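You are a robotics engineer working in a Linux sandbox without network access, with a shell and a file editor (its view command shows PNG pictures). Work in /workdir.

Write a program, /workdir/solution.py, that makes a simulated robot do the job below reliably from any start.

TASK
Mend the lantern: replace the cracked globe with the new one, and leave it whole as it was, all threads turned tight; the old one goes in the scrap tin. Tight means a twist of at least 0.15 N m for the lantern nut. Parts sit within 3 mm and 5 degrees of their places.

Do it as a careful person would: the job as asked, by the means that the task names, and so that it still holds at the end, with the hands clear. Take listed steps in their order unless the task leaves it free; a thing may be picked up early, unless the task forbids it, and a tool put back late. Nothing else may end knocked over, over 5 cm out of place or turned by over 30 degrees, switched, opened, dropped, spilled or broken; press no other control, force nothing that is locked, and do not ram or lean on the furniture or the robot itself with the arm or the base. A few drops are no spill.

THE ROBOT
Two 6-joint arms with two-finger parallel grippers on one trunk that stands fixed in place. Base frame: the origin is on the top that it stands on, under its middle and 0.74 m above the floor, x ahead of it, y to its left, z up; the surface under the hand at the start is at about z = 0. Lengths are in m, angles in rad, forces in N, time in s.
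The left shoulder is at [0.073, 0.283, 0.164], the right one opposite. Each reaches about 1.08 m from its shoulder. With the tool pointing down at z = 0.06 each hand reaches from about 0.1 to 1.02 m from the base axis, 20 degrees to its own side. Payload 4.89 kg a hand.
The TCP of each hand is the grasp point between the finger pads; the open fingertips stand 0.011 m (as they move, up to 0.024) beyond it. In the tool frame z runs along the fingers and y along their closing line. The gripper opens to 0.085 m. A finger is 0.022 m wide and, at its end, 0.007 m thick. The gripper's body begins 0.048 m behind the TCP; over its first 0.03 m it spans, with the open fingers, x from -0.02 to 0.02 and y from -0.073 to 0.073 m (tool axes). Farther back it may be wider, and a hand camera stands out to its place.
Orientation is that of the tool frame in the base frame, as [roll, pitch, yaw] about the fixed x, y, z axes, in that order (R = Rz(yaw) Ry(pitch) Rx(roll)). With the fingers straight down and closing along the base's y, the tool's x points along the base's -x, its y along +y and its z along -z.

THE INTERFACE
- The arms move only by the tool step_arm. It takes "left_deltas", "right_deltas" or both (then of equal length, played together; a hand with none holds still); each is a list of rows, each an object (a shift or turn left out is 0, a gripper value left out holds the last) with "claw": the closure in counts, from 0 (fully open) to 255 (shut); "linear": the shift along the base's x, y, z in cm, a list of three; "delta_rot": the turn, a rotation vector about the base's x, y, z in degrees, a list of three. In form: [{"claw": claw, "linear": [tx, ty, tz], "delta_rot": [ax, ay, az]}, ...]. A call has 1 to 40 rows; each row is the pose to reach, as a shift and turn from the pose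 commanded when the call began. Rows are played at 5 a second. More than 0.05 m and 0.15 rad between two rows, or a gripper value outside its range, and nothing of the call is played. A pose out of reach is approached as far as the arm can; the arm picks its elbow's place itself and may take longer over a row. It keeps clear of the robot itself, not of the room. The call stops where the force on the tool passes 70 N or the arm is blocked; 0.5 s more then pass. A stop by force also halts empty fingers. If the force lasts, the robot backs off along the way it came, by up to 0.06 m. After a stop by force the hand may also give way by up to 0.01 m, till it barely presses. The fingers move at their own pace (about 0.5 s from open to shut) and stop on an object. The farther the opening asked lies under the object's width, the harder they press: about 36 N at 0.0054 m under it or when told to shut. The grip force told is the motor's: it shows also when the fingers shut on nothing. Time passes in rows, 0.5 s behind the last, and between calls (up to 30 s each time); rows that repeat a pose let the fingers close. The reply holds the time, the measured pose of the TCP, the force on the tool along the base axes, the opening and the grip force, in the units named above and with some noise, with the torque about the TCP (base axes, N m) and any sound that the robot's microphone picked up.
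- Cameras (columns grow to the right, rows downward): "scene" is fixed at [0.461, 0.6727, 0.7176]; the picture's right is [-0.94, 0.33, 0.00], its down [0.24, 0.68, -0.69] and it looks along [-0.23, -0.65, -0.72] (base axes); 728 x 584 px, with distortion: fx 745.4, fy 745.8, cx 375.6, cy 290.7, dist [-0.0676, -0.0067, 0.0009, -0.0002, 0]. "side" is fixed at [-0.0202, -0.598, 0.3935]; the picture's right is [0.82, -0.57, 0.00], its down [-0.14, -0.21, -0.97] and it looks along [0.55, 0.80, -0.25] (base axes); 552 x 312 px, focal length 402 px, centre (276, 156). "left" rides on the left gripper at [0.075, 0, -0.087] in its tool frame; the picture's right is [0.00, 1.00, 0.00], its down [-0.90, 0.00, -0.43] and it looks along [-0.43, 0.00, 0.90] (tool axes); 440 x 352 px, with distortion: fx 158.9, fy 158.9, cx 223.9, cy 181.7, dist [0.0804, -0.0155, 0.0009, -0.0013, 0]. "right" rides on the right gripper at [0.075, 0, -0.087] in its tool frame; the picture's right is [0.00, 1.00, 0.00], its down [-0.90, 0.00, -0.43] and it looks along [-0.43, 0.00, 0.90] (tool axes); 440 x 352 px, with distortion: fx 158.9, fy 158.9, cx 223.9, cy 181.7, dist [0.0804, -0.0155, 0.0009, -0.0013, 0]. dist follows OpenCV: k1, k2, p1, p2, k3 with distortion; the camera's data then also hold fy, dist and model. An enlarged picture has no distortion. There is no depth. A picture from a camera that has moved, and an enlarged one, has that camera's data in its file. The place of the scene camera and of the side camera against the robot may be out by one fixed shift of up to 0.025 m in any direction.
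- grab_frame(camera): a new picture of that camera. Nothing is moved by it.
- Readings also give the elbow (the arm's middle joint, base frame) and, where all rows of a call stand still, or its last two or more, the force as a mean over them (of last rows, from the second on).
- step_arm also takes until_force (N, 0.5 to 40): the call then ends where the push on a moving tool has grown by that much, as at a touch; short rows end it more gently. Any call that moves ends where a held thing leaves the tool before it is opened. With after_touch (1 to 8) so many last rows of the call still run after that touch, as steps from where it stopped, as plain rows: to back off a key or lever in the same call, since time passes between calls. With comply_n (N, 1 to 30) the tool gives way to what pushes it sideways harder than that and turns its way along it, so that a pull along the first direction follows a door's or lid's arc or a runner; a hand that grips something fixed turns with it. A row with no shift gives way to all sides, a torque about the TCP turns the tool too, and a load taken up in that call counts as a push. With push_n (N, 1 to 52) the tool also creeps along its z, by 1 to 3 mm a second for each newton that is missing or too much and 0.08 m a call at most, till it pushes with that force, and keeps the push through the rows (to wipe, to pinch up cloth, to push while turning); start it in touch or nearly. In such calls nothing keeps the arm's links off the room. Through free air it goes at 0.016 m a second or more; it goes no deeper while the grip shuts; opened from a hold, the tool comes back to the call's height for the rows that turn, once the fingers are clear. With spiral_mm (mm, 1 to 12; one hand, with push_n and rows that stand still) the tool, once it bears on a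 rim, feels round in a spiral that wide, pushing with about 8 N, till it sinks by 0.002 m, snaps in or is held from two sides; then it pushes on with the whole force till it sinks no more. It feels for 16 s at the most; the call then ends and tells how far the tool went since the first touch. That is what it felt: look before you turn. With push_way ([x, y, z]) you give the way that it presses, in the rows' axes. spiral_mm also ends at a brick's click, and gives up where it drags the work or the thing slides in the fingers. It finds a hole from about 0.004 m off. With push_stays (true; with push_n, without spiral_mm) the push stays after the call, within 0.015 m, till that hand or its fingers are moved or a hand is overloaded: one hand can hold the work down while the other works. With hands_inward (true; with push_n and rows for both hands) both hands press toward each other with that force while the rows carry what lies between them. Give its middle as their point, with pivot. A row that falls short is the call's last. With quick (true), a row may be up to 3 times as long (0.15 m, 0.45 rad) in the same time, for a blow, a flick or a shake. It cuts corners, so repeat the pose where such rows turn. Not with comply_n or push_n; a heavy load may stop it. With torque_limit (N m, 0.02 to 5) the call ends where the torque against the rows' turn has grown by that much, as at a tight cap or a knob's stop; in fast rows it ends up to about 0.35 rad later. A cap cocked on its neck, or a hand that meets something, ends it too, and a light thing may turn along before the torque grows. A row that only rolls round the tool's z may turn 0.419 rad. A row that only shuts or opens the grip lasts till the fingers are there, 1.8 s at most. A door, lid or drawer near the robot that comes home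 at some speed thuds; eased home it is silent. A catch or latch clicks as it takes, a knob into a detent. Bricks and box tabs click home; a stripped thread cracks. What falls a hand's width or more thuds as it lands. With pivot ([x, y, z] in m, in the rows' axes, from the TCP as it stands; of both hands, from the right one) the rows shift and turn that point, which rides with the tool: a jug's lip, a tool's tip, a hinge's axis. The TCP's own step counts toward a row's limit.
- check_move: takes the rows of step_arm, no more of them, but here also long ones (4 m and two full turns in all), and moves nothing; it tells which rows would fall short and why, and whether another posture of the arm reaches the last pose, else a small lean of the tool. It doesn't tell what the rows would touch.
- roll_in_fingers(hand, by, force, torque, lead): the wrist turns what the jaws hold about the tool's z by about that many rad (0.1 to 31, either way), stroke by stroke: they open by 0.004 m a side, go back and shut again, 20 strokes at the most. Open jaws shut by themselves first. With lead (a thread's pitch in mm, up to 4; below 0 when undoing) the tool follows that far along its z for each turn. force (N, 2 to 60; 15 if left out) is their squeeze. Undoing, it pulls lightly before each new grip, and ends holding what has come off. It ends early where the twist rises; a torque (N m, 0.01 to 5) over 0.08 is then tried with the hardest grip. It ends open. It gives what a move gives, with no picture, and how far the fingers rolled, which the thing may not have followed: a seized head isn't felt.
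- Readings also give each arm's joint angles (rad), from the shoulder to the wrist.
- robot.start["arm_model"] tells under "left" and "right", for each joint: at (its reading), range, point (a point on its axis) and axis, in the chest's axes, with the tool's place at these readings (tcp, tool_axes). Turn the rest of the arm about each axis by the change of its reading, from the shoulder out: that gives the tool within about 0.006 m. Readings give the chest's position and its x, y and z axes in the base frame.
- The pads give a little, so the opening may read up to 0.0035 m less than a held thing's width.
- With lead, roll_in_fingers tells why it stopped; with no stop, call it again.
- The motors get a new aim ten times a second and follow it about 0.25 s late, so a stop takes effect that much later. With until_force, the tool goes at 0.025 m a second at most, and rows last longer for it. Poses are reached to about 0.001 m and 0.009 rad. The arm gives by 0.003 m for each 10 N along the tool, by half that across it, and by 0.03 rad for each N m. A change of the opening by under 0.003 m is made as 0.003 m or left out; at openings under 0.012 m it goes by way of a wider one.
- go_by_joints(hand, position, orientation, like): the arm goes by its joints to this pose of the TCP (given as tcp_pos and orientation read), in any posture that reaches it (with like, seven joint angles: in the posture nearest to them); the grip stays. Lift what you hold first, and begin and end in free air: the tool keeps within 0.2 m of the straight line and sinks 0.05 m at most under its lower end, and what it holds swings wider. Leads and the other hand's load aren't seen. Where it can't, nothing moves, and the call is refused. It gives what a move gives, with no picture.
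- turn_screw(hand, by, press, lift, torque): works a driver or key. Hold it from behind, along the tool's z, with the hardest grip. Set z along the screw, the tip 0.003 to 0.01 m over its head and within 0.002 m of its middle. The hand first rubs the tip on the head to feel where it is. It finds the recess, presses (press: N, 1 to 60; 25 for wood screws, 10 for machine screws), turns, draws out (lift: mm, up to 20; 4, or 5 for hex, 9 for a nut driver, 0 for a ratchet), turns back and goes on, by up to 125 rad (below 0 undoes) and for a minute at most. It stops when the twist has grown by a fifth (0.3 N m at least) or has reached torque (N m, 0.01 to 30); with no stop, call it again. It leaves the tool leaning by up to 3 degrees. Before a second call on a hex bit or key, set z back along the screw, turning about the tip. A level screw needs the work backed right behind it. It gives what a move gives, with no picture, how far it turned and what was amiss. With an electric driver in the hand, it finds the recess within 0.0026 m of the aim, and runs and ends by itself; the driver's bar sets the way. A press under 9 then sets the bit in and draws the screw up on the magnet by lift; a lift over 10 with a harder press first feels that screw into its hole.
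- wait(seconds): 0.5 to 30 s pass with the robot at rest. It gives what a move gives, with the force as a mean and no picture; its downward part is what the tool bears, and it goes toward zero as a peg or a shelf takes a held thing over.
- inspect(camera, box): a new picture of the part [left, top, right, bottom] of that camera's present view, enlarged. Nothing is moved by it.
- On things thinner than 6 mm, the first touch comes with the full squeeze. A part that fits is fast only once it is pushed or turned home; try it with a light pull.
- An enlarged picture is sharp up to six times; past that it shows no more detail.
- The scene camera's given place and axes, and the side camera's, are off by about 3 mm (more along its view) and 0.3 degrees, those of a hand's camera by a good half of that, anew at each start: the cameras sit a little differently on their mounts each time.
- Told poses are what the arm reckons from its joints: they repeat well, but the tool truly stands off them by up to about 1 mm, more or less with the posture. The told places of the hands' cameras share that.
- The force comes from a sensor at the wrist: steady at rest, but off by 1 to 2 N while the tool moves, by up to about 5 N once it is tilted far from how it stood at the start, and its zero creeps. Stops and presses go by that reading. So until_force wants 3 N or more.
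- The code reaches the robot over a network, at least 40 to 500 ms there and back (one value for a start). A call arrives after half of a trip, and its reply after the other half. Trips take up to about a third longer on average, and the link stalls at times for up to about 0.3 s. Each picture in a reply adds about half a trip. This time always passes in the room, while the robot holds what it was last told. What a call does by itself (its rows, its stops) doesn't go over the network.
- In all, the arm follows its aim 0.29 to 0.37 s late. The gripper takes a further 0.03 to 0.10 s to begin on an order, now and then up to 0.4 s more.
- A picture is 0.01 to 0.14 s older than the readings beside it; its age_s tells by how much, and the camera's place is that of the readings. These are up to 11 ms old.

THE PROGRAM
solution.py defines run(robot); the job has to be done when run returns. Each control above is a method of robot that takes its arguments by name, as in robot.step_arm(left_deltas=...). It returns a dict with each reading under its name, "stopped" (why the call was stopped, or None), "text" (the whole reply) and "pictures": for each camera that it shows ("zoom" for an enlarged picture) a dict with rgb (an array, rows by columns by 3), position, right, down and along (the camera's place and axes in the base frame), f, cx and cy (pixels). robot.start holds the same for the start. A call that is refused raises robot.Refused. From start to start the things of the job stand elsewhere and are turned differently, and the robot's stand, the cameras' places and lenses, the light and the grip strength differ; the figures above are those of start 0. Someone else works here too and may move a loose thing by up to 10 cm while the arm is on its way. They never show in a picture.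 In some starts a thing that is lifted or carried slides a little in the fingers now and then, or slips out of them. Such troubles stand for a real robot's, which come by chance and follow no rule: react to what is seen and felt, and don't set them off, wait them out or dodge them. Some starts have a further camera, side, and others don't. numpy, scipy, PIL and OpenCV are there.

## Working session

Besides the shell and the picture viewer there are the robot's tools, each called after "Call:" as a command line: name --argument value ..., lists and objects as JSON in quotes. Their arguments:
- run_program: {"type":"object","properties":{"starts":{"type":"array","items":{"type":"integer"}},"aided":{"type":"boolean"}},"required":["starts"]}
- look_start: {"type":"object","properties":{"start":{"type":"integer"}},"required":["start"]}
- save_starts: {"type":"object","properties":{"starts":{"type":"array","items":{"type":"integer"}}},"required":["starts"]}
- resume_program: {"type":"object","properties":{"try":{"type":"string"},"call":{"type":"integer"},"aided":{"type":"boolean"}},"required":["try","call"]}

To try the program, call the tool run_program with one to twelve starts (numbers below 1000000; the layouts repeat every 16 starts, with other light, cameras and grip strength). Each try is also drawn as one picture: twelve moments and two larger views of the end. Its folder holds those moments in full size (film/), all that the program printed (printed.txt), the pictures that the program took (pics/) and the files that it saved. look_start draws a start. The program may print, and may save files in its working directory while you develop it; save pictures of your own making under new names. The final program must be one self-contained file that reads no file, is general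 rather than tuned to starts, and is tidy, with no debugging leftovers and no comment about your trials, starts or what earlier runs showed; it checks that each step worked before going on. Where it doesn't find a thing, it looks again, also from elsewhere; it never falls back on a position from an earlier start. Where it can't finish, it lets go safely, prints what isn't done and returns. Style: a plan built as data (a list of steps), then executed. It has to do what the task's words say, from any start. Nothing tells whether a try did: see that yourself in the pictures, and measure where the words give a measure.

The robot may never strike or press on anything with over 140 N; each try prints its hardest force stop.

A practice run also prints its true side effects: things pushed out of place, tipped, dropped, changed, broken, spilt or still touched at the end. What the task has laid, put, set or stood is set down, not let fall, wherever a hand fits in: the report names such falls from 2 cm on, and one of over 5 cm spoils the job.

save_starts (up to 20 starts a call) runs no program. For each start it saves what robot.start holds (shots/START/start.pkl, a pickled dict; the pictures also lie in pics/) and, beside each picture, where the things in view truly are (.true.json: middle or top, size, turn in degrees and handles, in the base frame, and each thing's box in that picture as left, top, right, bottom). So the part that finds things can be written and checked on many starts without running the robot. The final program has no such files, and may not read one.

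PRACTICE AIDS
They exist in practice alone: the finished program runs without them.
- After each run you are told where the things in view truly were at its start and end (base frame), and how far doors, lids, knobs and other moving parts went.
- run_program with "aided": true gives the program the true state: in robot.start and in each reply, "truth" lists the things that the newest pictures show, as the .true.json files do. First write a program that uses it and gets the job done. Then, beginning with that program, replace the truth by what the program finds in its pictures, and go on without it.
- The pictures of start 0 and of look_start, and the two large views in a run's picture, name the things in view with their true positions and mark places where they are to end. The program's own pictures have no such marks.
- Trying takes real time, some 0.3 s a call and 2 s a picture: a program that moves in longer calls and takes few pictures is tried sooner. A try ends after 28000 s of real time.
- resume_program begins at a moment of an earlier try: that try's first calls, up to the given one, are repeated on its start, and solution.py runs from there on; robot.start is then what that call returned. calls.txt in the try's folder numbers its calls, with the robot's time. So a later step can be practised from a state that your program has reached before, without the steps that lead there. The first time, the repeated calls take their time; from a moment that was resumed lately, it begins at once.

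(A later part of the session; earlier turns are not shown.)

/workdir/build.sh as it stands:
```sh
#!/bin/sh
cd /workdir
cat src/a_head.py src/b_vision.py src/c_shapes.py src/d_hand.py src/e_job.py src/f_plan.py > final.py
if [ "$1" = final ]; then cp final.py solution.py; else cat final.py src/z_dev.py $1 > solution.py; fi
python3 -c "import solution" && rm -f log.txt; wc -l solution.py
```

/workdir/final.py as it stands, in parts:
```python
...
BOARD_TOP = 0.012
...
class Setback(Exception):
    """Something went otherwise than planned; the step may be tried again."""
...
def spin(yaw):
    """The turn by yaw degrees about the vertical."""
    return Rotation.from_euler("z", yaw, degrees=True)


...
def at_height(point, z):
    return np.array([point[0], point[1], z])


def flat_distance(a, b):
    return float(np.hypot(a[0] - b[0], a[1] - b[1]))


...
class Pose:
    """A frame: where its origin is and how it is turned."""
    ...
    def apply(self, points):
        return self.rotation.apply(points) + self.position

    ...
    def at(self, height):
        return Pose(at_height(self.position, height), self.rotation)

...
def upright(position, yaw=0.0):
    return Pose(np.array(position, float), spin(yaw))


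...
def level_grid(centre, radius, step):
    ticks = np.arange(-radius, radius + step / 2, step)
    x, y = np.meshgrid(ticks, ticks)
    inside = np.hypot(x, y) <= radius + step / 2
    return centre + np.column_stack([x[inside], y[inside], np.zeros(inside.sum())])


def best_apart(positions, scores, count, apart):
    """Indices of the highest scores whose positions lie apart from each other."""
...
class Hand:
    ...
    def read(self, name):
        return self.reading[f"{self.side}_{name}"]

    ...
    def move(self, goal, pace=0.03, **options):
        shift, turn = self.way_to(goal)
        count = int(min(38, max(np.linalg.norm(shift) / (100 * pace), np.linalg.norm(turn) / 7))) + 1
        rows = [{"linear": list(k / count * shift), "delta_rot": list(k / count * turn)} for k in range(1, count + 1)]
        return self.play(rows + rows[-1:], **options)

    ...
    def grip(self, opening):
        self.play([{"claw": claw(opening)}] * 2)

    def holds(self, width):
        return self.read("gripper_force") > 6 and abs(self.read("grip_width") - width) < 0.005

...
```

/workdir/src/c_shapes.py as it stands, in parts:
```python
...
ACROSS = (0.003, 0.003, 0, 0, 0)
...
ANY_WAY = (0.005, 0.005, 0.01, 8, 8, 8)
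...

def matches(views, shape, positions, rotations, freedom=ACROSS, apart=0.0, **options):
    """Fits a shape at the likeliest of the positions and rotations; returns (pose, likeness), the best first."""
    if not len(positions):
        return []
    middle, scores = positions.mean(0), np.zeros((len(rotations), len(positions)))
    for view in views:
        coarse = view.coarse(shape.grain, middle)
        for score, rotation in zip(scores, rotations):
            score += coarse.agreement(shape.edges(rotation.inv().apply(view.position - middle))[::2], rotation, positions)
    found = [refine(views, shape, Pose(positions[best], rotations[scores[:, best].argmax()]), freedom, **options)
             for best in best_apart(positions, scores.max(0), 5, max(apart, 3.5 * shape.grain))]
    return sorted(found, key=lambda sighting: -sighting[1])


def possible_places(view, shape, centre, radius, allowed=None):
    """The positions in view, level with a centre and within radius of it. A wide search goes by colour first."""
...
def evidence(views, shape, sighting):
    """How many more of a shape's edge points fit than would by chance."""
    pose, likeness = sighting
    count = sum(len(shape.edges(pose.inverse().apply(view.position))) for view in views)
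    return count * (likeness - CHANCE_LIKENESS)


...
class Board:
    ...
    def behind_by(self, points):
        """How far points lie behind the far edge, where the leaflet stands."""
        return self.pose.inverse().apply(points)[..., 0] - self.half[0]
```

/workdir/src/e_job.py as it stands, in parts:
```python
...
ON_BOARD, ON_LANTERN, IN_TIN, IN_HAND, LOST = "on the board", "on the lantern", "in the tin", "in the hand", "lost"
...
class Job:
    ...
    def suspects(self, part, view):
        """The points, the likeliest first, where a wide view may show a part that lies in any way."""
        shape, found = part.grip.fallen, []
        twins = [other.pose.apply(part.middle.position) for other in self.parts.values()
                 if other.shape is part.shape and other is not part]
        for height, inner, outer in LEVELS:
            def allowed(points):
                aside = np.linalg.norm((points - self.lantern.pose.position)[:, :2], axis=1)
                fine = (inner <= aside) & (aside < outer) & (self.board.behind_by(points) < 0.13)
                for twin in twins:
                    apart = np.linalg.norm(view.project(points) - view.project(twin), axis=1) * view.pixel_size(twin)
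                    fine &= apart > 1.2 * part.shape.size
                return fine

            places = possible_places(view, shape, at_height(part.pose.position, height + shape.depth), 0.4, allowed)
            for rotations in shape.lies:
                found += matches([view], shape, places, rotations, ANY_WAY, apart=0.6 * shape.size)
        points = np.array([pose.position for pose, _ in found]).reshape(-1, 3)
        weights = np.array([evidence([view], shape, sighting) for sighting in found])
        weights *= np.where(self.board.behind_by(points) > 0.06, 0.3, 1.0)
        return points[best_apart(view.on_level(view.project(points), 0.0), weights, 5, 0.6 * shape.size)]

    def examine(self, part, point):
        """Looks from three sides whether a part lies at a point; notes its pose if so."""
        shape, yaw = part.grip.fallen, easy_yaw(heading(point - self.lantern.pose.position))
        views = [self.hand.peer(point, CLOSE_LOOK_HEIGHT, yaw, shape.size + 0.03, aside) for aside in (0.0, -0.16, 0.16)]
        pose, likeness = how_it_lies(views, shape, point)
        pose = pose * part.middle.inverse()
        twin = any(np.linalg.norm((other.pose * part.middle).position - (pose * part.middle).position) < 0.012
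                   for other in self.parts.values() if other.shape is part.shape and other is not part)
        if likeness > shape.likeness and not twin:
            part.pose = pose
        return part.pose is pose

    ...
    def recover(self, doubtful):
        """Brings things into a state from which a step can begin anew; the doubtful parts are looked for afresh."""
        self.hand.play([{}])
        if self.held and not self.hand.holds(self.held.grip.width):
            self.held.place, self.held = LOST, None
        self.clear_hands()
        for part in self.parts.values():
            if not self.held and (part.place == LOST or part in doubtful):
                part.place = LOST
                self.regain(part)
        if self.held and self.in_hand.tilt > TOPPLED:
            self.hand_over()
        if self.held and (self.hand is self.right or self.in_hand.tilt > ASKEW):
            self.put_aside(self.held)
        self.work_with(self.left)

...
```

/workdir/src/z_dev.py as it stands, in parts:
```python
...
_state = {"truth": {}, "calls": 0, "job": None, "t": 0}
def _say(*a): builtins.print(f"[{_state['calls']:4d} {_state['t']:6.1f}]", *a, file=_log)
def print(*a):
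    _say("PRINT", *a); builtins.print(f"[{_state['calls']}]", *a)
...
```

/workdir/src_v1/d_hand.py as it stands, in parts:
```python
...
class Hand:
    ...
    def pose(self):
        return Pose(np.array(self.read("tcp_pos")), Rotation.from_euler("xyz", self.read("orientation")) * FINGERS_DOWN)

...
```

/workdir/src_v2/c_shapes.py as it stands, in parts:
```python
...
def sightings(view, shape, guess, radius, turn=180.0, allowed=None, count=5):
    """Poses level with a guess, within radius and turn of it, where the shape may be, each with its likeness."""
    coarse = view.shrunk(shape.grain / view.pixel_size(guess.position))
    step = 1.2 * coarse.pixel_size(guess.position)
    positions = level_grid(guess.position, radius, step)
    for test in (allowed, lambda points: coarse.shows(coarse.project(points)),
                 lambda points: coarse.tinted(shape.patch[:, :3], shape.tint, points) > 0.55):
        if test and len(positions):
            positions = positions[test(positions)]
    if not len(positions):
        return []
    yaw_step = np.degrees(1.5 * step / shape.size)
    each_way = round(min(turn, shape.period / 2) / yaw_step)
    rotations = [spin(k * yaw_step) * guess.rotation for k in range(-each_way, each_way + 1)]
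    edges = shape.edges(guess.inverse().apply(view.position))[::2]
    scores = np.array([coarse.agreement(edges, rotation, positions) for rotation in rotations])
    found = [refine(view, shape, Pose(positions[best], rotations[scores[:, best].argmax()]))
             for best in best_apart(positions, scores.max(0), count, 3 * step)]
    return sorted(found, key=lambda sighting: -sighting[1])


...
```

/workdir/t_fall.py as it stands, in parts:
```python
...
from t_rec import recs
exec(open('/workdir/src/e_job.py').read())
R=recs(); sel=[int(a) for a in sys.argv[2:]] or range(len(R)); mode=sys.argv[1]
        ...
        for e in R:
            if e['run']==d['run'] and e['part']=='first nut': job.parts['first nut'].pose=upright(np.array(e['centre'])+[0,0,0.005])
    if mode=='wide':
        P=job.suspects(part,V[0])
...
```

View /workdir/pics/m.png

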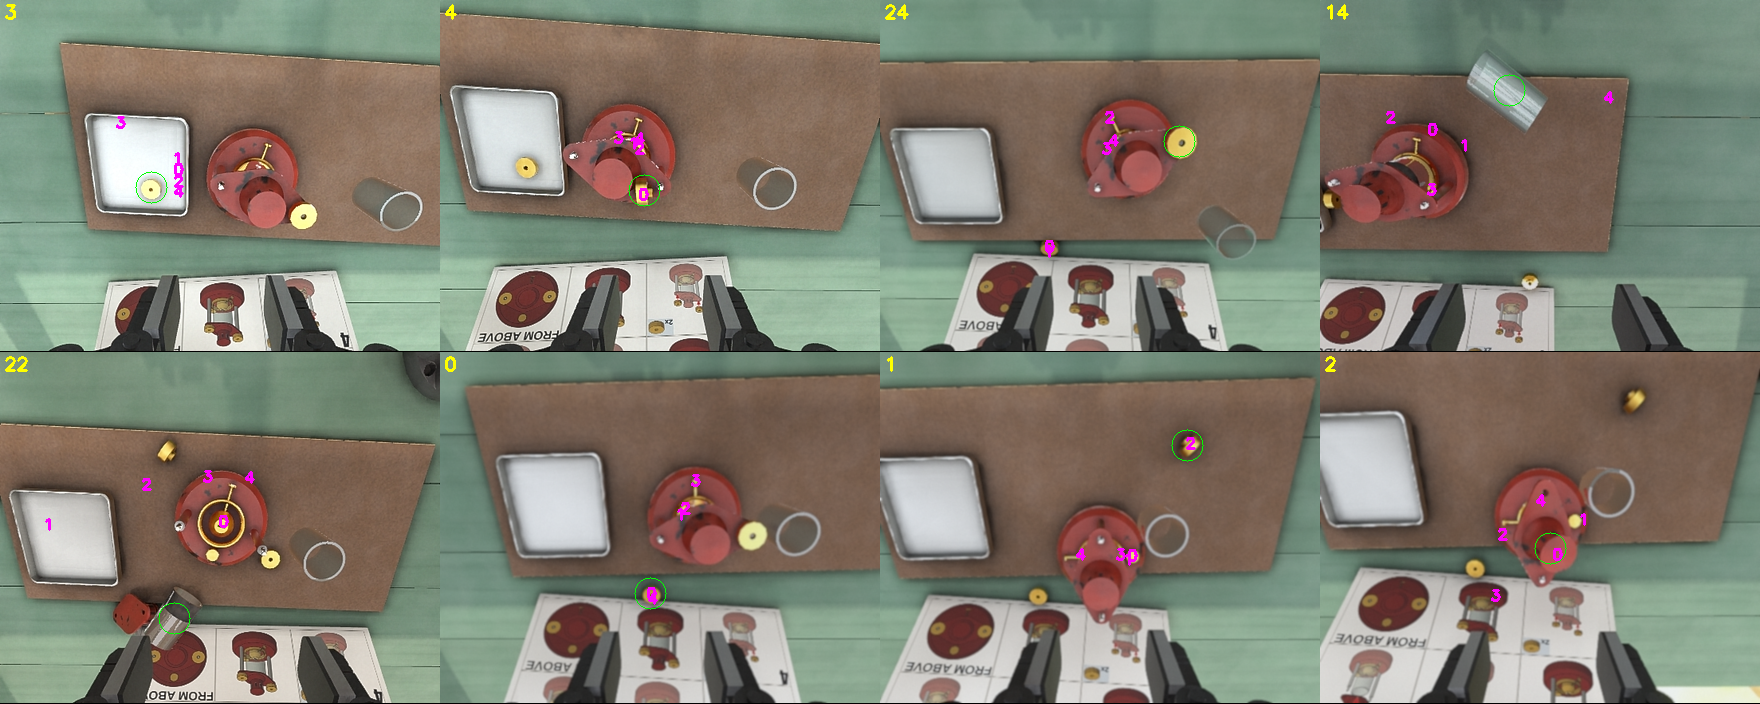

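```bash
cd /workdir && python3 - <<'E'
s=open('src/e_job.py').read()
old=s[s.index('            places = possible_places(view, shape, at_height(part.pose'):s.index('    def examine(')]
new='''            for tile in level_grid(at_height(view.position, height + shape.depth), 0.36, 0.12):
                places = possible_places(view, shape, tile, 0.085, allowed)
                for rotations in shape.lies:
                    found += matches([view], shape, places, rotations, ANY_WAY, apart=0.6 * shape.size, count=3)
        points = np.array([pose.position for pose, _ in found]).reshape(-1, 3)
        weights = np.array([evidence([view], shape, sighting) for sighting in found])
        weights *= np.where(self.board.behind_by(points) > 0.06, 0.3, 1.0)
        return points[best_apart(points, weights, 8, 0.025)]

'''
s=s.replace(old,new)
open('src/e_job.py','w').write(s)
s=open('src/c_shapes.py').read()
s=s.replace("freedom=ACROSS, apart=0.0, **options):","freedom=ACROSS, apart=0.0, count=5, **options):").replace("best_apart(positions, scores.max(0), 5,","best_apart(positions, scores.max(0), count,")
open('src/c_shapes.py','w').write(s)
s=open('t_fall.py').read()
s=s.replace("if e['run']==d['run'] and e['part']=='first nut'","if e['run']==d['run'] and e['part']=='first nut' and e is not d")
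s=s.replace("    if mode=='wide':","    if i==24: job.parts['second nut'].pose=upright([9,9,0])\n    if mode=='wide':")
open('t_fall.py','w').write(s)
E
(python3 t_fall.py wide 0 1 2 3 4 5 6 7 8 9 10 11 12 > o1.txt &  python3 t_fall.py wide 13 14 15 16 17 18 19 20 21 22 23 24 25 > o2.txt; wait); cat o1.txt o2.txt
```

```text
0 first nut 0 ['5/10', '161/166', '158/134', '51/124', '147/64', '64/147', '178/56', '197/136'] 3.8s
1 second nut 90 ['171/-11', '144/111', '4/-5', '132/134', '289/120', '155/35', '212/34', '438/-10'] 2.4s
2 hood 21 ['10/-13', '50/-104', '41/-92', '49/-111', '65/-101', '144/-144', '68/-147', '41/-84'] 14.3s
3 first nut 0 ['78/133', '97/4', '6/-9', '64/140', '57/-11', '88/-8', '113/-3', '171/142'] 5.8s
4 second nut 90 ['3/-1', '32/-85', '42/-109', '119/-152', '9/-36', '48/-16', '59/-112', '48/-132'] 4.4s
5 first nut 90 ['19/-87', '7/6', '169/-157', '42/-98', '7/-19', '336/-138', '27/-85', '49/9'] 4.0s
6 first nut 0 ['4/8', '230/8', '222/17', '204/57', '239/49', '212/22', '141/10', '125/139'] 6.1s
7 second nut 0 ['285/18', '3/7', '265/21', '164/-10', '253/10', '303/17', '170/131', '60/133'] 6.6s
8 hood 109 ['260/158', '272/115', '291/78', '270/72', '244/47', '286/53', '319/-5', '228/59'] 11.7s
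9 cracked globe 180 ['141/44', '231/-2', '2/4', '249/-2', '287/2', '247/6', '364/-2', '231/145'] 28.4s
10 new globe 90 ['99/43', '305/-3', '72/16', '80/119', '133/29', '33/3', '347/16', '220/-2'] 26.3s
11 first nut 90 ['168/50', '201/151', '8/-19', '166/119', '254/-2', '225/-2', '188/118', '193/35'] 2.0s
12 second nut 180 ['7/8', '262/145', '286/149', '250/61', '272/48', '186/13', '362/11', '290/12'] 2.1s
13 hood 0 ['1/3', '20/-85', '46/-80', '234/-144', '44/-96', '280/-144', '223/-131', '306/-146'] 14.7s
14 new globe 90 ['5/1', '384/13', '204/-7', '332/8', '267/9', '33/37', '258/-2', '112/4'] 30.0s
15 first nut 90 ['306/128', '233/47', '233/117', '5/-15', '343/-8', '425/-4', '261/-5', '335/-10'] 5.3s
16 second nut 180 ['1/5', '15/121', '52/45', '51/124', '45/140', '350/8', '79/45'] 3.0s
17 hood 25 ['76/-68', '13/2', '42/-1', '60/-82', '20/-69', '119/-93', '31/17', '96/-112'] 14.3s
18 new globe 0 ['7/1', '115/-1', '14/-24', '284/-2', '273/-9', '287/-10', '139/-7', '214/101'] 24.6s
19 first nut 90 ['3/4', '91/38', '74/138', '77/103', '98/53', '334/-8', '91/41', '328/-9'] 2.5s
20 second nut 0 ['3/-2', '96/49', '97/120', '24/82', '124/42', '35/111', '109/146', '119/122'] 2.5s
21 hood 158 ['23/16', '293/-2', '40/-8', '95/138', '222/72', '154/17', '185/35', '179/46'] 14.0s
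22 cracked globe 100 ['174/42', '3/1', '224/7', '292/-15', '371/11', '224/41', '211/132', '165/-2'] 30.3s
23 new globe 19 ['116/16', '4/-2', '45/-44', '291/-31', '118/-9', '219/-14', '316/-12', '288/-18'] 25.8s
24 first nut 0 ['2/1', '250/-143', '66/-87', '71/5', '68/-9', '17/-92', '48/-134', '47/-160'] 3.0s
25 first nut 90 ['9/12', '26/-101', '59/-98', '5/-22', '72/-3', '255/-141', '51/-145', '56/-33'] 1.8s
```

```bash
cd /workdir && python3 - <<'E'
s=open('src/e_job.py').read()
old='''        if self.held and not self.hand.holds(self.held.grip.width):
            self.held.place, self.held = LOST, None
'''
new='''        if self.held and not self.hand.holds(self.held.grip.width):
            part, self.held = self.held, None
            part.place = LOST
            if flat_distance(part.pose.position, self.hand.pose.position) > 0.04:
                part.pose = upright(at_height(self.hand.pose.position, BOARD_TOP + part.shape.depth))
'''
assert old in s
s=s.replace(old,new)
open('src/e_job.py','w').write(s)
E
cat > x_slip.py <<'E'

# deliberate drops (development only)
_SEED = 1
_DROP_AT = None
_lift = Job.lift
def _setup(job):
    if "rng" not in _state:
        _state["rng"] = rng = np.random.default_rng(_SEED + int(1e4 * abs(job.hand.robot.start["left_tcp_pos"][0])) + int(job.hand.lens["rgb"][::7, ::7].sum()))
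        _state["lifts"] = 0
        _state["drops"] = set(_DROP_AT or rng.choice(8, 2, replace=False))
        _say("DROPS AT", _state["drops"])
    return _state["rng"]
def _lift2(self, part, turn=0.0):
    rng = _setup(self)
    if _state.get("recovering"): return _lift(self, part, turn)
    no = _state["lifts"]; _state["lifts"] += 1
    if no not in _state["drops"]: return _lift(self, part, turn)
    hand, start = self.hand, self.hand.aim
    rise, hand.rise = hand.rise, lambda *a: None
    try: _lift(self, part, turn)
    finally: del hand.rise
    way, lean = spin(rng.uniform(0, 360)), rng.uniform(0, 14)
    height = max(rng.uniform(0.02, 0.1), hand.aim.position[2] - start.position[2] + 0.002)
    hand.move(hand.aim.at(start.position[2] + height), pace=0.015)
    up = hand.aim
    if height > 0.04: hand.move(Pose(up.position + way.apply([rng.uniform(0, 0.005), 0, 0]), Rotation.from_rotvec(way.apply([0, lean, 0]), degrees=True) * up.rotation))
    _say("DROP", part.name, height, lean); builtins.print("DROP", part.name, "from %.3f" % height)
    hand.grip(min(0.085, part.grip.width + 0.01))
    hand.robot.wait(seconds=2)
    hand.move(upright(at_height(up.position, max(up.position[2], 0.25)), up.yaw), pace=0.015)
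    hand.grip(part.grip.squeeze)
    raise Setback("(test) the thing left the tool")
Job.lift = _lift2
_recover = Job.recover
def _recover2(self, doubtful):
    _state["recovering"] = True
    try: _recover(self, doubtful)
    finally: _state["recovering"] = False
Job.recover = _recover2
E
./build.sh x_slip.py
```

```text
1552 solution.py
```

Call:
run_program --starts '[0,1,2,3,5,6]' --aided true

```text
start 0: the program ran to its end; ended at 1038 s after 480 calls; force stops 0; side effects: none; picture: runs/021_start0/film.png
truly, at the start (base frame, m): lantern tank middle [0.344, 0.1, 0.086], turned -87.0 degrees; globe middle [0.353, 0.223, 0.057], turned -146.0 degrees; lantern hood middle [0.344, 0.1, 0.17], turned -87.0 degrees; lantern nut middle [0.341, 0.148, 0.155], turned -87.0 degrees; lantern nut middle [0.346, 0.052, 0.155], turned -87.0 degrees; cracked globe middle [0.344, 0.1, 0.097], turned -87.0 degrees; scrap tin top [0.331, -0.097, 0.016], turned -89.0 degrees; lantern leaflet middle [0.586, 0.045, 0.133], turned -94.0 degrees; left sixth garden window middle [0.83, -0.118, 0.229], turned to 0.0 degrees (shut 0.0, open 70.0); right fifth garden window middle [0.83, 0.468, 0.229], turned to 0.0 degrees (shut 0.0, open 70.0); scrap tin middle [0.331, -0.097, 0.025], turned -89.0 degrees; lantern work board middle [0.307, 0.112, 0.006], turned -89.0 degrees
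truly, at the end (base frame, m): lantern tank middle [0.344, 0.099, 0.086], turned -86.0 degrees; globe middle [0.344, 0.099, 0.097], turned -171.0 degrees; lantern hood middle [0.344, 0.1, 0.169], turned -86.0 degrees; lantern nut middle [0.34, 0.147, 0.155], turned -171.0 degrees; lantern nut middle [0.347, 0.051, 0.155], turned 146.0 degrees; cracked globe middle [0.33, -0.098, 0.061], turned -45.0 degrees; scrap tin top [0.331, -0.097, 0.016], turned -89.0 degrees; left sixth garden window middle [0.83, -0.118, 0.229], turned to 0.0 degrees (shut 0.0, open 70.0); lantern leaflet middle [0.586, 0.045, 0.133], turned -94.0 degrees; scrap tin middle [0.331, -0.097, 0.025], turned -89.0 degrees; right sixth garden window middle [0.83, -0.632, 0.229], turned to 0.0 degrees (shut 0.0, open 70.0)
truly, parts that move: left sixth garden window turns from 0 (shut) to 70 (open) degrees: 0 at the start, 0 to 0 on the way, 0 at the end; right fifth garden window turns from 0 (shut) to 70 (open) degrees: 0 at the start, 0 to 0 on the way, 0 at the end; right sixth garden window turns from 0 (shut) to 70 (open) degrees: 0 at the start, 0 to 0 on the way, 0 at the end
DROP hood from 0.096
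[151] Trying to put the hood aside: (test) the thing left the tool.
DROP new globe from 0.021
[235] Trying to seat the new globe: (test) the thing left the tool.
[307] Trying to set the first nut on its rod: stopped in row 5 (left hand): the held thing left the tool.
[450] The first nut took a twist of 0.25 N m.
[469] The second nut took a twist of 0.27 N m.
[480] The lantern is mended.
sim time 1037.9 calls 480 pictures 156 cpu 56

start 1: the program ran to its end; ended at 780 s after 341 calls; force stops 0; side effects: none; picture: runs/021_start1/film.png
truly, at the start (base frame, m): lantern tank middle [0.373, -0.008, 0.086], turned -110.0 degrees; globe middle [0.404, 0.181, 0.057], turned -8.0 degrees; lantern hood middle [0.373, -0.008, 0.17], turned -110.0 degrees; lantern nut middle [0.389, 0.037, 0.155], turned -110.0 degrees; lantern nut middle [0.357, -0.054, 0.155], turned -110.0 degrees; cracked globe middle [0.373, -0.008, 0.097], turned -110.0 degrees; scrap tin top [0.358, -0.173, 0.016], turned -93.0 degrees; scrap tin middle [0.358, -0.173, 0.025], turned -93.0 degrees; lantern leaflet middle [0.655, -0.049, 0.133], turned -87.0 degrees; right fifth garden window middle [0.88, 0.418, 0.229], turned to 0.0 degrees (shut 0.0, open 70.0); left sixth garden window middle [0.88, -0.168, 0.229], turned to 0.0 degrees (shut 0.0, open 70.0); lantern work board middle [0.35, 0.038, 0.006], turned -93.0 degrees
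truly, at the end (base frame, m): lantern tank middle [0.367, -0.006, 0.086], turned -104.0 degrees; globe middle [0.403, 0.181, 0.057], turned -8.0 degrees; lantern hood middle [0.326, 0.048, 0.151], turned 174.0 degrees; lantern nut middle [0.443, 0.049, 0.025], turned -12.0 degrees; lantern nut middle [0.287, 0.118, 0.02], turned 21.0 degrees; cracked globe middle [0.367, -0.007, 0.097], turned -105.0 degrees; scrap tin top [0.358, -0.173, 0.016], turned -93.0 degrees; lantern leaflet middle [0.655, -0.049, 0.133], turned -87.0 degrees; lantern work board middle [0.349, 0.038, 0.006], turned -93.0 degrees; scrap tin middle [0.358, -0.173, 0.025], turned -93.0 degrees
truly, parts that move: right fifth garden window turns from 0 (shut) to 70 (open) degrees: 0 at the start, 0 to 0 on the way, 0 at the end; left sixth garden window turns from 0 (shut) to 70 (open) degrees: 0 at the start, 0 to 0 on the way, 0 at the end
DROP second nut from 0.060
[134] Trying to unscrew the second nut: (test) the thing left the tool.
[170] Trying to unscrew the second nut: the fingers met something on their way to the second nut.
[185] Trying to unscrew the second nut: the fingers met something on their way to the second nut.
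[200] Trying to unscrew the second nut: the fingers met something on their way to the second nut.
[215] Trying to unscrew the second nut: the fingers met something on their way to the second nut.
[307] Trying to unscrew the second nut: the fingers met something on their way to the second nut.
[322] Trying to unscrew the second nut: the fingers met something on their way to the second nut.
[337] Trying to unscrew the second nut: the fingers met something on their way to the second nut.
[341] Not done: unscrew the second nut; put the second nut aside; put the hood aside; put the cracked globe in the tin; seat the new globe; put the hood back; set the first nut on its rod; screw the first nut down; set the second nut on its rod; screw the second nut down; tighten the first nut; tighten the second nut; see that the cracked globe is still in the tin; take the hand away.
sim time 779.9 calls 341 pictures 114 cpu 103

start 2: the program ran to its end; ended at 1051 s after 525 calls; force stops 0; side effects: none; picture: runs/021_start2/film.png
truly, at the start (base frame, m): lantern tank middle [0.341, 0.049, 0.086], turned -119.0 degrees; globe middle [0.391, 0.187, 0.057], turned 105.0 degrees; lantern hood middle [0.341, 0.049, 0.17], turned -119.0 degrees; lantern nut middle [0.364, 0.091, 0.155], turned -119.0 degrees; lantern nut middle [0.317, 0.007, 0.155], turned -119.0 degrees; cracked globe middle [0.341, 0.049, 0.097], turned -119.0 degrees; scrap tin top [0.321, -0.147, 0.016], turned -92.0 degrees; left sixth garden window middle [0.83, -0.118, 0.229], turned to 0.0 degrees (shut 0.0, open 70.0); lantern leaflet middle [0.599, 0.096, 0.133], turned -91.0 degrees; scrap tin middle [0.321, -0.147, 0.025], turned -92.0 degrees; right fifth garden window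 middle [0.83, 0.468, 0.229], turned to 0.0 degrees (shut 0.0, open 70.0)
truly, at the end (base frame, m): lantern tank middle [0.341, 0.049, 0.086], turned -120.0 degrees; globe middle [0.341, 0.048, 0.097], turned 45.0 degrees; lantern hood middle [0.342, 0.049, 0.169], turned -120.0 degrees; lantern nut middle [0.366, 0.09, 0.155], turned -91.0 degrees; lantern nut middle [0.317, 0.007, 0.155], turned -1.0 degrees; cracked globe middle [0.32, -0.149, 0.061], turned -45.0 degrees; scrap tin top [0.321, -0.148, 0.016], turned -92.0 degrees; scrap tin middle [0.321, -0.148, 0.025], turned -92.0 degrees; right sixth garden window middle [0.83, -0.632, 0.229], turned to 0.0 degrees (shut 0.0, open 70.0); left sixth garden window middle [0.83, -0.118, 0.229], turned to 0.0 degrees (shut 0.0, open 70.0)
truly, parts that move: left sixth garden window turns from 0 (shut) to 70 (open) degrees: 0 at the start, 0 to 0 on the way, 0 at the end; right fifth garden window turns from 0 (shut) to 70 (open) degrees: 0 at the start, 0 to 0 on the way, 0 at the end; right sixth garden window turns from 0 (shut) to 70 (open) degrees: 0 at the start, 0 to 0 on the way, 0 at the end
DROP second nut from 0.044
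[126] Trying to unscrew the second nut: (test) the thing left the tool.
[160] Trying to unscrew the second nut: the other hand didn't get round the second nut.
DROP new globe from 0.055
[273] Trying to seat the new globe: (test) the thing left the tool.
[481] The first nut took a twist of 0.28 N m.
[513] The second nut took a twist of 0.24 N m.
[525] The lantern is mended.
sim time 1050.8 calls 525 pictures 156 cpu 54

start 3: the program ran to its end; ended at 1065 s after 521 calls; force stops 0; side effects: none; picture: runs/021_start3/film.png
truly, at the start (base frame, m): lantern tank middle [0.387, 0.216, 0.086], turned -105.0 degrees; globe middle [0.457, 0.345, 0.057], turned 139.0 degrees; lantern hood middle [0.387, 0.216, 0.17], turned -105.0 degrees; lantern nut middle [0.4, 0.262, 0.155], turned -105.0 degrees; lantern nut middle [0.375, 0.169, 0.155], turned -105.0 degrees; cracked globe middle [0.387, 0.216, 0.097], turned -105.0 degrees; scrap tin top [0.352, 0.014, 0.016], turned -14.0 degrees; lantern leaflet middle [0.646, 0.052, 0.133], turned -91.0 degrees; scrap tin middle [0.352, 0.014, 0.025], turned -14.0 degrees; lantern work board middle [0.355, 0.144, 0.006], turned -93.0 degrees; left sixth garden window middle [0.88, -0.068, 0.229], turned to 0.0 degrees (shut 0.0, open 70.0)
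truly, at the end (base frame, m): lantern tank middle [0.386, 0.214, 0.086], turned -105.0 degrees; globe middle [0.387, 0.215, 0.097], turned 109.0 degrees; lantern hood middle [0.386, 0.215, 0.169], turned -105.0 degrees; lantern nut middle [0.398, 0.261, 0.155], turned 105.0 degrees; lantern nut middle [0.373, 0.168, 0.155], turned -166.0 degrees; cracked globe middle [0.351, 0.014, 0.061], turned -44.0 degrees; scrap tin top [0.352, 0.014, 0.016], turned -14.0 degrees; scrap tin middle [0.352, 0.014, 0.025], turned -14.0 degrees; lantern work board middle [0.355, 0.144, 0.006], turned -93.0 degrees; lantern leaflet middle [0.646, 0.052, 0.133], turned -91.0 degrees; right sixth garden window middle [0.88, -0.582, 0.229], turned to 0.0 degrees (shut 0.0, open 70.0)
truly, parts that move: left sixth garden window turns from 0 (shut) to 70 (open) degrees: 0 at the start, 0 to 0 on the way, 0 at the end; right sixth garden window turns from 0 (shut) to 70 (open) degrees: 0 at the start, 0 to 0 on the way, 0 at the end; right fifth garden window turns from 0 (shut) to 70 (open) degrees: 0 at the start, 0 to 0 on the way, 0 at the end
DROP second nut from 0.082
[125] Trying to unscrew the second nut: (test) the thing left the tool.
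DROP cracked globe from 0.090
[234] Trying to put the cracked globe in the tin: (test) the thing left the tool.
[485] The first nut took a twist of 0.27 N m.
[517] The second nut took a twist of 0.24 N m.
[521] The lantern is mended.
sim time 1064.7 calls 521 pictures 162 cpu 53

start 5: the program ran to its end; ended at 1206 s after 512 calls; force stops 0; side effects: none; picture: runs/021_start5/film.png
truly, at the start (base frame, m): lantern tank middle [0.354, 0.235, 0.086], turned -123.0 degrees; globe middle [0.353, 0.393, 0.057], turned -63.0 degrees; lantern hood middle [0.355, 0.235, 0.17], turned -123.0 degrees; lantern nut middle [0.38, 0.276, 0.155], turned -123.0 degrees; lantern nut middle [0.328, 0.195, 0.155], turned -123.0 degrees; cracked globe middle [0.354, 0.235, 0.097], turned -123.0 degrees; scrap tin top [0.384, -0.007, 0.016], turned -91.0 degrees; right sixth garden window middle [0.88, -0.482, 0.229], turned to 0.0 degrees (shut 0.0, open 70.0); left sixth garden window middle [0.88, 0.032, 0.229], turned to 0.0 degrees (shut 0.0, open 70.0); right fifth garden window middle [0.88, 0.618, 0.229], turned to 0.0 degrees (shut 0.0, open 70.0)
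truly, at the end (base frame, m): lantern tank middle [0.352, 0.235, 0.086], turned -123.0 degrees; globe middle [0.354, 0.235, 0.097], turned -141.0 degrees; lantern hood middle [0.353, 0.235, 0.169], turned -123.0 degrees; lantern nut middle [0.378, 0.275, 0.155], turned -73.0 degrees; lantern nut middle [0.326, 0.195, 0.155], turned 171.0 degrees; cracked globe middle [0.384, -0.008, 0.061], turned -55.0 degrees; scrap tin top [0.384, -0.007, 0.016], turned -91.0 degrees; left sixth garden window middle [0.88, 0.032, 0.229], turned to 0.0 degrees (shut 0.0, open 70.0); scrap tin middle [0.384, -0.007, 0.025], turned -91.0 degrees; right sixth garden window middle [0.88, -0.482, 0.229], turned to 0.0 degrees (shut 0.0, open 70.0); lantern leaflet middle [0.663, 0.207, 0.133], turned -92.0 degrees
truly, parts that move: right sixth garden window turns from 0 (shut) to 70 (open) degrees: 0 at the start, 0 to 0 on the way, 0 at the end; left sixth garden window turns from 0 (shut) to 70 (open) degrees: 0 at the start, 0 to 0 on the way, 0 at the end; right fifth garden window turns from 0 (shut) to 70 (open) degrees: 0 at the start, 0 to 0 on the way, 0 at the end
DROP hood from 0.039
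[150] Trying to put the hood aside: (test) the thing left the tool.
[254] Trying to put the hood back: the hood isn't between the fingers.
DROP hood from 0.062
[281] Trying to put the hood back: (test) the thing left the tool.
[452] The first nut took a twist of 0.31 N m.
[501] The second nut took a twist of 0.28 N m.
[512] The lantern is mended.
sim time 1205.3 calls 512 pictures 157 cpu 66

start 6: the program ran to its end; ended at 1297 s after 611 calls; force stops 0; side effects: none; picture: runs/021_start6/film.png
truly, at the start (base frame, m): lantern tank middle [0.268, 0.025, 0.086], turned -82.0 degrees; globe middle [0.385, 0.15, 0.057], turned 85.0 degrees; lantern hood middle [0.268, 0.025, 0.17], turned -82.0 degrees; lantern nut middle [0.261, 0.073, 0.155], turned -82.0 degrees; lantern nut middle [0.275, -0.022, 0.155], turned -82.0 degrees; cracked globe middle [0.268, 0.025, 0.097], turned -82.0 degrees; scrap tin top [0.336, -0.153, 0.016], turned -90.0 degrees; left sixth garden window middle [0.83, -0.119, 0.229], turned to 0.0 degrees (shut 0.0, open 70.0); lantern leaflet middle [0.594, 0.028, 0.133], turned -83.0 degrees; right fifth garden window middle [0.83, 0.468, 0.229], turned to 0.0 degrees (shut 0.0, open 70.0); lantern work board middle [0.315, 0.057, 0.006], turned -90.0 degrees
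truly, at the end (base frame, m): lantern tank middle [0.269, 0.027, 0.086], turned -82.0 degrees; globe middle [0.269, 0.026, 0.097], turned 48.0 degrees; lantern hood middle [0.27, 0.027, 0.169], turned -82.0 degrees; lantern nut middle [0.262, 0.075, 0.155], turned -78.0 degrees; lantern nut middle [0.275, -0.02, 0.155], turned -143.0 degrees; cracked globe middle [0.337, -0.158, 0.061], turned -35.0 degrees; scrap tin top [0.336, -0.158, 0.016], turned -92.0 degrees; left sixth garden window middle [0.83, -0.119, 0.229], turned to 0.0 degrees (shut 0.0, open 70.0); lantern leaflet middle [0.6, 0.029, 0.133], turned -82.0 degrees; scrap tin middle [0.336, -0.158, 0.025], turned -92.0 degrees; right sixth garden window middle [0.83, -0.632, 0.229], turned to 0.0 degrees (shut 0.0, open 70.0)
truly, parts that move: left sixth garden window turns from 0 (shut) to 70 (open) degrees: 0 at the start, 0 to 0 on the way, 0 at the end; right fifth garden window turns from 0 (shut) to 70 (open) degrees: 0 at the start, 0 to 0 on the way, 0 at the end; right sixth garden window turns from 0 (shut) to 70 (open) degrees: 0 at the start, 0 to 0 on the way, 0 at the end
[67] Trying to unscrew the first nut: stopped in row 2 (left hand): the held thing left the tool.
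[300] Trying to set the first nut on its rod: stopped in row 6 (left hand): the held thing left the tool.
[324] Trying to set the first nut on its rod: the fingers didn't take the first nut.
[359] Trying to set the first nut on its rod: stopped in row 2 (right hand): the held thing left the tool.
[382] Trying to set the first nut on its rod: stopped in row 8 (right hand): the held thing left the tool.
[413] Trying to set the first nut on its rod: the fingers met something on their way to the first nut.
[428] Trying to set the first nut on its rod: the fingers met something on their way to the first nut.
[581] The first nut took a twist of 0.27 N m.
[600] The second nut took a twist of 0.25 N m.
[611] The lantern is mended.
sim time 1296.6 calls 611 pictures 189 cpu 85
```

```bash
cd /workdir && cat lg.sh; ./lg.sh 021_start1 130 200 | cut -c1-230 | grep -v "   check "
```

```text
#!/bin/sh
# lg.sh RUN FROMCALL TOCALL
awk -v a=$2 -v b=$3 '{c=substr($0,2,4)+0} c>=a && c<=b' /workdir/runs/$1/log.txt | grep -v "check every\|TRUE \(lantern work\)" | sed "s/stopped in row/STOP/; s/(left hand): the force on the tool changed by as much as was asked; the c//; s/{'until_force': 4.0}/uf/; s/  */ /g" | cut -c1-190
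[ 130 371.9] arm 3 [0.3862, 0.0353, 0.2442] yaw -72.4 tilt 10 F [0.5, -1.0, -0.2] Mz 0.01 w 0.0279 g 23.3 
[ 130 371.9] TRUE lantern nut [0.389, 0.037, 0.223] yaw 76.0 tilt 10 [0.211, 0.234]
[ 130 371.9] DROP second nut 0.06013688246004277 9.746230398582869
[ 131 373.3] arm 2 [0.3862, 0.0353, 0.2442] yaw -72.4 tilt 10 F [0.7, -1.0, 0.3] Mz 0.01 w 0.0384 g 0.1 ['heard: thud']
[ 131 373.3] TRUE lantern nut [0.443, 0.049, 0.025] yaw -12.0 tilt 90 [0.006, 0.044]
[ 132 375.9] TRUE lantern nut [0.443, 0.048, 0.025] yaw -12.0 tilt 90 [0.006, 0.044]
[ 133 377.2] arm 3 [0.389, 0.0365, 0.2504] yaw -72.6 F [0.4, -1.1, 0.5] Mz -0.02 w 0.0384 g 0.0 
[ 134 378.6] arm 2 [0.389, 0.0365, 0.2504] yaw -72.6 F [0.0, -1.1, 0.4] Mz -0.02 w 0.0225 g 0.0 
[ 134 378.6] PRINT Trying to unscrew the second nut: (test) the thing left the tool.
[ 135 379.6] arm 1 [0.389, 0.0365, 0.2504] yaw -72.6 F [0.1, -0.8, 0.5] Mz -0.02 w 0.0225 g 0.0 
[ 136 380.7] RARM 2 [0.5001, -0.4501, 0.3801] yaw 0.0 F [-0.6, 0.7, -0.5] Mz -0.01 w 0.0852 g 0.1 
[ 137 382.1] arm 2 [0.389, 0.0365, 0.2504] yaw -72.6 F [0.3, -0.9, 0.4] Mz -0.02 w 0.0345 g 0.2 
[ 138 383.3] arm 2 [0.3888, 0.0366, 0.2546] yaw -72.6 F [0.6, -0.6, -0.4] Mz 0.0 w 0.0345 g 0.1 
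[ 139 385.4] arm 7 [0.3632, -0.0341, 0.32] yaw -109.9 F [0.0, 0.7, -0.1] Mz -0.01 w 0.0345 g 0.1 
[ 140 385.4] picture 46 [183, 72, 264, 136]
[ 141 387.7] arm 7 [0.2125, 0.0205, 0.3202] yaw -109.8 F [0.6, -0.3, -0.1] Mz -0.01 w 0.0345 g 0.1 
[ 142 387.7] picture 47 [306, 69, 386, 133]
[ 143 391.0] arm 12 [0.5134, -0.0882, 0.3197] yaw -109.8 F [-0.7, -0.6, 0.2] Mz -0.01 w 0.0345 g 0.1 
[ 144 391.0] picture 48 [62, 68, 142, 133]
[ 144 391.0] how_it_lies [0.3894 0.0362 0.1635] -> ([0.3886 0.0324 0.1417] y-0.4 t10.0) q 0.16 cpu 29
[ 144 391.0] examine second nut [0.3894 0.0362 0.1635] -> False 
[ 145 398.1] arm 17 [0.3891, 0.037, 0.3793] yaw -0.1 F [0.8, -0.8, 0.1] Mz -0.01 w 0.0345 g 0.0 
[ 146 398.1] picture 49 [100, 38, 349, 237]
[ 146 398.1] suspects second nut . -> [[ 0.3564 0.0105 0.0538]
[ 147 406.1] arm 9 [0.4043, -0.0466, 0.3203] yaw -50.1 F [0.1, -0.5, 0.5] Mz 0.0 w 0.0345 g 0.2 
[ 148 406.1] picture 50 [186, 74, 261, 134]
[ 149 408.4] arm 7 [0.2813, -0.1498, 0.3201] yaw -50.0 F [0.3, 0.0, -0.4] Mz 0.0 w 0.0345 g 0.1 
[ 150 408.4] picture 51 [269, 72, 344, 132]
[ 151 411.7] arm 12 [0.5271, 0.056, 0.32] yaw -50.0 F [-0.1, -1.0, 0.1] Mz 0.0 w 0.0345 g 0.0 
[ 152 411.7] picture 52 [103, 72, 178, 132]
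[ 152 411.7] how_it_lies [0.3564 0.0105 0.0538] -> ([0.3554 0.0119 0.0613] y46.0 t84.2) q 0.17 cpu 37
[ 152 411.7] examine second nut [0.3564 0.0105 0.0538] -> False 
[ 153 418.3] arm 14 [0.2739, -0.2341, 0.3198] yaw -113.6 F [0.0, -0.2, 0.3] Mz -0.01 w 0.0345 g 0.1 
[ 154 418.3] picture 53 [187, 74, 262, 134]
[ 155 420.2] arm 7 [0.1728, -0.1902, 0.3196] yaw -113.5 F [0.4, -0.5, 0.1] Mz 0.0 w 0.0345 g 0.1 
[ 156 421.1] arm 4 [0.1722, -0.19, 0.3198] yaw -113.5 F [0.2, -1.0, 0.3] Mz 0.0 w 0.0345 g 0.2 
[ 157 421.1] picture 54 [238, 74, 313, 134]
[ 158 424.2] arm 11 [0.4205, -0.2978, 0.3195] yaw -113.6 F [-0.4, -0.7, -0.4] Mz -0.01 w 0.0345 g 0.0 
[ 159 424.2] picture 55 [112, 72, 187, 132]
[ 159 424.2] how_it_lies [ 0.3044 -0.166 0.0143] -> ([ 0.2938 -0.1663 0.0166] y86.8 t92.2) q 0.28 cpu 40
[ 159 424.2] examine second nut [ 0.3044 -0.166 0.0143] -> False 
[ 160 428.9] arm 6 [0.3788, -0.1716, 0.3201] yaw -88.1 F [0.5, -0.9, 0.1] Mz -0.01 w 0.0345 g 0.1 
[ 161 428.9] picture 56 [185, 74, 260, 134]
[ 162 431.2] arm 7 [0.2183, -0.1779, 0.3209] yaw -88.1 F [0.6, -0.3, -0.1] Mz -0.01 w 0.0345 g 0.1 
[ 163 431.2] picture 57 [260, 73, 335, 133]
[ 164 434.5] arm 12 [0.5382, -0.1657, 0.32] yaw -88.1 F [0.0, -0.6, -0.1] Mz -0.01 w 0.0345 g 0.1 
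[ 165 434.5] picture 58 [112, 74, 187, 134]
[ 165 434.5] how_it_lies [ 0.3762 -0.0973 0.0147] -> ([ 0.3664 -0.1057 0.0164] y177.0 t91.9) q 0.40 cpu 43
[ 165 434.5] examine second nut [ 0.3762 -0.0973 0.0147] -> True 
[ 165 434.5] locate second nut -> None 
[ 166 434.5] roomy_pose second nut [ 0.3664 -0.1057 0.0364] [-93.0212] -> ([ 0.3664 -0.1057 0.0364] y-93.0 t0.0) 
[ 167 438.3] arm 2 [0.5379, -0.1658, 0.3201] yaw -88.1 F [0.1, -0.5, 0.0] Mz 0.0 w 0.0384 g 0.0 
[ 168 440.7] arm 8 [0.3653, -0.1058, 0.2548] yaw -92.7 F [0.3, -0.6, -0.1] Mz 0.0 w 0.0384 g 0.0 
[ 169 443.5] arm 10 [0.3681, -0.1042, 0.104] yaw -93.3 tilt 3 F [0.7, 3.9, 29.8] Mz -0.04 w 0.0384 g 0.0 
[ 169 443.5] TRUE lantern tank [0.373, -0.009, 0.085] yaw -110.0 tilt 0 [0.012, 0.159]
[ 169 443.5] TRUE lantern hood [0.374, -0.01, 0.169] yaw -110.0 tilt 2 [0.142, 0.196]
[ 169 443.5] TRUE scrap tin [0.358, -0.173, 0.024] yaw -93.0 tilt 0 [0.012, 0.037]
[ 170 444.5] arm 15 uf [0.3679, -0.1037, 0.102] yaw -93.2 tilt 4 F [0.0, -1.3, 0.1] Mz -0.01 w 0.0384 g 0.0 STOP 2 
[ 170 444.5] TRUE lantern hood [0.373, -0.008, 0.169] yaw -110.0 tilt 0 [0.143, 0.195]
[ 170 444.5] PRINT Trying to unscrew the second nut: the fingers met something on their way to the second nut.
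[ 171 445.5] arm 1 [0.368, -0.1039, 0.1032] yaw -93.2 tilt 3 F [0.6, -0.5, 0.1] Mz -0.01 w 0.0384 g 0.1 
[ 172 446.6] RARM 2 [0.5001, -0.4501, 0.3801] yaw 0.0 F [-0.5, 0.5, -0.9] Mz -0.01 w 0.0852 g 0.0 
[ 173 448.0] arm 2 [0.368, -0.104, 0.1033] yaw -93.2 tilt 3 F [0.7, -0.4, 0.1] Mz -0.01 w 0.0504 g 0.0 
[ 174 451.2] arm 12 [0.3678, -0.1039, 0.2553] yaw -93.2 tilt 3 F [0.0, -0.5, -0.4] Mz -0.02 w 0.0504 g 0.1 
[ 175 452.9] arm 5 [0.3602, -0.1802, 0.321] yaw -93.7 F [0.1, 0.3, -0.7] Mz 0.0 w 0.0504 g 0.1 
[ 176 452.9] picture 59 [186, 73, 261, 133]
[ 177 455.2] arm 7 [0.2014, -0.1695, 0.32] yaw -94.1 F [0.4, 0.1, 0.4] Mz -0.01 w 0.0504 g 0.1 
[ 178 455.2] picture 60 [262, 71, 337, 131]
[ 179 458.5] arm 12 [0.5209, -0.1909, 0.3199] yaw -94.1 F [-0.3, -0.8, -0.1] Mz -0.01 w 0.0504 g 0.0 
[ 180 458.5] picture 61 [112, 72, 187, 132]
[ 180 458.5] how_it_lies [ 0.3664 -0.1057 0.0164] -> ([ 0.3648 -0.109 -0.0033] y-3.1 t90.3) q 0.50 cpu 46
[ 180 458.5] examine second nut [ 0.3664 -0.1057 0.0164] -> True 
[ 180 458.5] locate second nut -> None 
[ 181 458.5] roomy_pose second nut [ 0.3648 -0.109 0.0167] [-93.1294] -> ([ 0.3648 -0.109 0.0167] y-93.1 t0.0) 
[ 182 463.0] arm 2 [0.5206, -0.191, 0.32] yaw -94.1 F [-0.3, -1.0, 0.1] Mz -0.01 w 0.0384 g 0.2 
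[ 183 465.3] arm 8 [0.3641, -0.1088, 0.2557] yaw -93.1 F [0.5, -0.7, 0.4] Mz 0.0 w 0.0384 g 0.1 
[ 184 468.3] arm 11 [0.3642, -0.1096, 0.0731] yaw -93.2 tilt 2 F [-0.6, -7.6, 4.2] Mz -0.05 w 0.0384 g 0.1 
[ 184 468.3] TRUE lantern tank [0.374, -0.005, 0.088] yaw -110.0 tilt 3 [0.011, 0.165]
[ 184 468.3] TRUE lantern hood [0.374, 0.0, 0.172] yaw -110.0 tilt 3 [0.142, 0.202]
[ 184 468.3] TRUE cracked globe [0.374, -0.004, 0.1] yaw -110.0 tilt 3 [0.053, 0.146]
[ 185 469.5] arm 13 uf [0.3639, -0.1107, 0.07] yaw -93.0 tilt 3 F [-0.8, -5.7, 0.2] Mz 0.05 w 0.0384 g 0.0 STOP 3 
[ 185 469.5] TRUE lantern hood [0.372, -0.004, 0.174] yaw -109.0 tilt 7 [0.14, 0.208]
[ 185 469.5] TRUE cracked globe [0.373, -0.007, 0.097] yaw -110.0 tilt 0 [0.052, 0.143]
[ 185 469.5] PRINT Trying to unscrew the second nut: the fingers met something on their way to the second nut.
[ 186 470.5] arm 1 [0.364, -0.1107, 0.0704] yaw -93.0 tilt 3 F [-0.5, -5.9, 0.6] Mz 0.05 w 0.0384 g 0.1 
[ 186 470.5] TRUE cracked globe [0.373, -0.007, 0.098] yaw -110.0 tilt 0 [0.052, 0.143]
[ 187 471.6] RARM 2 [0.5001, -0.4501, 0.3801] yaw 0.0 F [-0.6, 0.1, -0.6] Mz -0.01 w 0.0852 g 0.1 
[ 188 473.9] arm 2 [0.3637, -0.1113, 0.0695] yaw -92.9 tilt 4 F [0.3, -1.2, 0.2] Mz 0.01 w 0.0504 g 0.0 
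[ 188 473.9] TRUE lantern hood [0.371, -0.005, 0.173] yaw -109.0 tilt 8 [0.139, 0.207]
[ 189 477.5] arm 14 [0.364, -0.1094, 0.2554] yaw -92.9 tilt 2 F [0.1, -0.4, 0.1] Mz -0.01 w 0.0504 g 0.0 
[ 189 477.5] TRUE lantern hood [0.365, -0.001, 0.176] yaw -112.0 tilt 22 [0.133, 0.22]
[ 190 479.3] arm 5 [0.3579, -0.1826, 0.3203] yaw -94.9 F [-0.1, -0.6, 0.1] Mz -0.01 w 0.0504 g 0.1 
[ 191 479.3] picture 62 [187, 71, 262, 131]
[ 192 481.6] arm 7 [0.1986, -0.1694, 0.3201] yaw -94.9 F [-0.1, -0.5, 0.3] Mz -0.01 w 0.0504 g 0.1 
[ 193 481.6] picture 63 [258, 70, 333, 130]
[ 194 484.9] arm 12 [0.5181, -0.1955, 0.3197] yaw -94.9 F [-0.4, -0.7, -0.3] Mz 0.0 w 0.0504 g 0.0 
[ 195 484.9] picture 64 [115, 70, 190, 130]
[ 195 484.9] how_it_lies [ 0.3648 -0.109 -0.0033] -> ([ 0.3661 -0.1089 -0.0048] y-3.0 t90.6) q 0.54 cpu 48
[ 195 484.9] examine second nut [ 0.3648 -0.109 -0.0033] -> True 
[ 195 484.9] locate second nut -> None 
[ 196 484.9] roomy_pose second nut [ 0.3661 -0.1089 0.0152] [-93.0439] -> ([ 0.3661 -0.1089 0.0152] y-93.0 t0.0) 
[ 197 489.1] arm 2 [0.5179, -0.1957, 0.3198] yaw -94.9 F [-0.4, -0.7, 0.0] Mz 0.0 w 0.0384 g 0.0 
[ 198 491.5] arm 8 [0.366, -0.1079, 0.255] yaw -93.1 F [0.2, 0.0, 0.7] Mz 0.0 w 0.0384 g 0.1 
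[ 199 494.5] arm 11 [0.3657, -0.1075, 0.0703] yaw -93.1 F [-0.2, -0.2, 0.8] Mz 0.0 w 0.0384 g 0.0 
[ 199 494.5] TRUE lantern hood [0.336, 0.043, 0.156] yaw -178.0 tilt 25 [0.105, 0.208]
[ 200 496.1] arm 13 uf [0.366, -0.1084, 0.0599] yaw -93.1 F [-0.9, -0.1, 1.2] Mz 0.0 w 0.0384 g 0.0 STOP 5 
[ 200 496.1] TRUE lantern hood [0.337, 0.044, 0.156] yaw 180.0 tilt 25 [0.104, 0.207]
[ 200 496.1] PRINT Trying to unscrew the second nut: the fingers met something on their way to the second nut.
```

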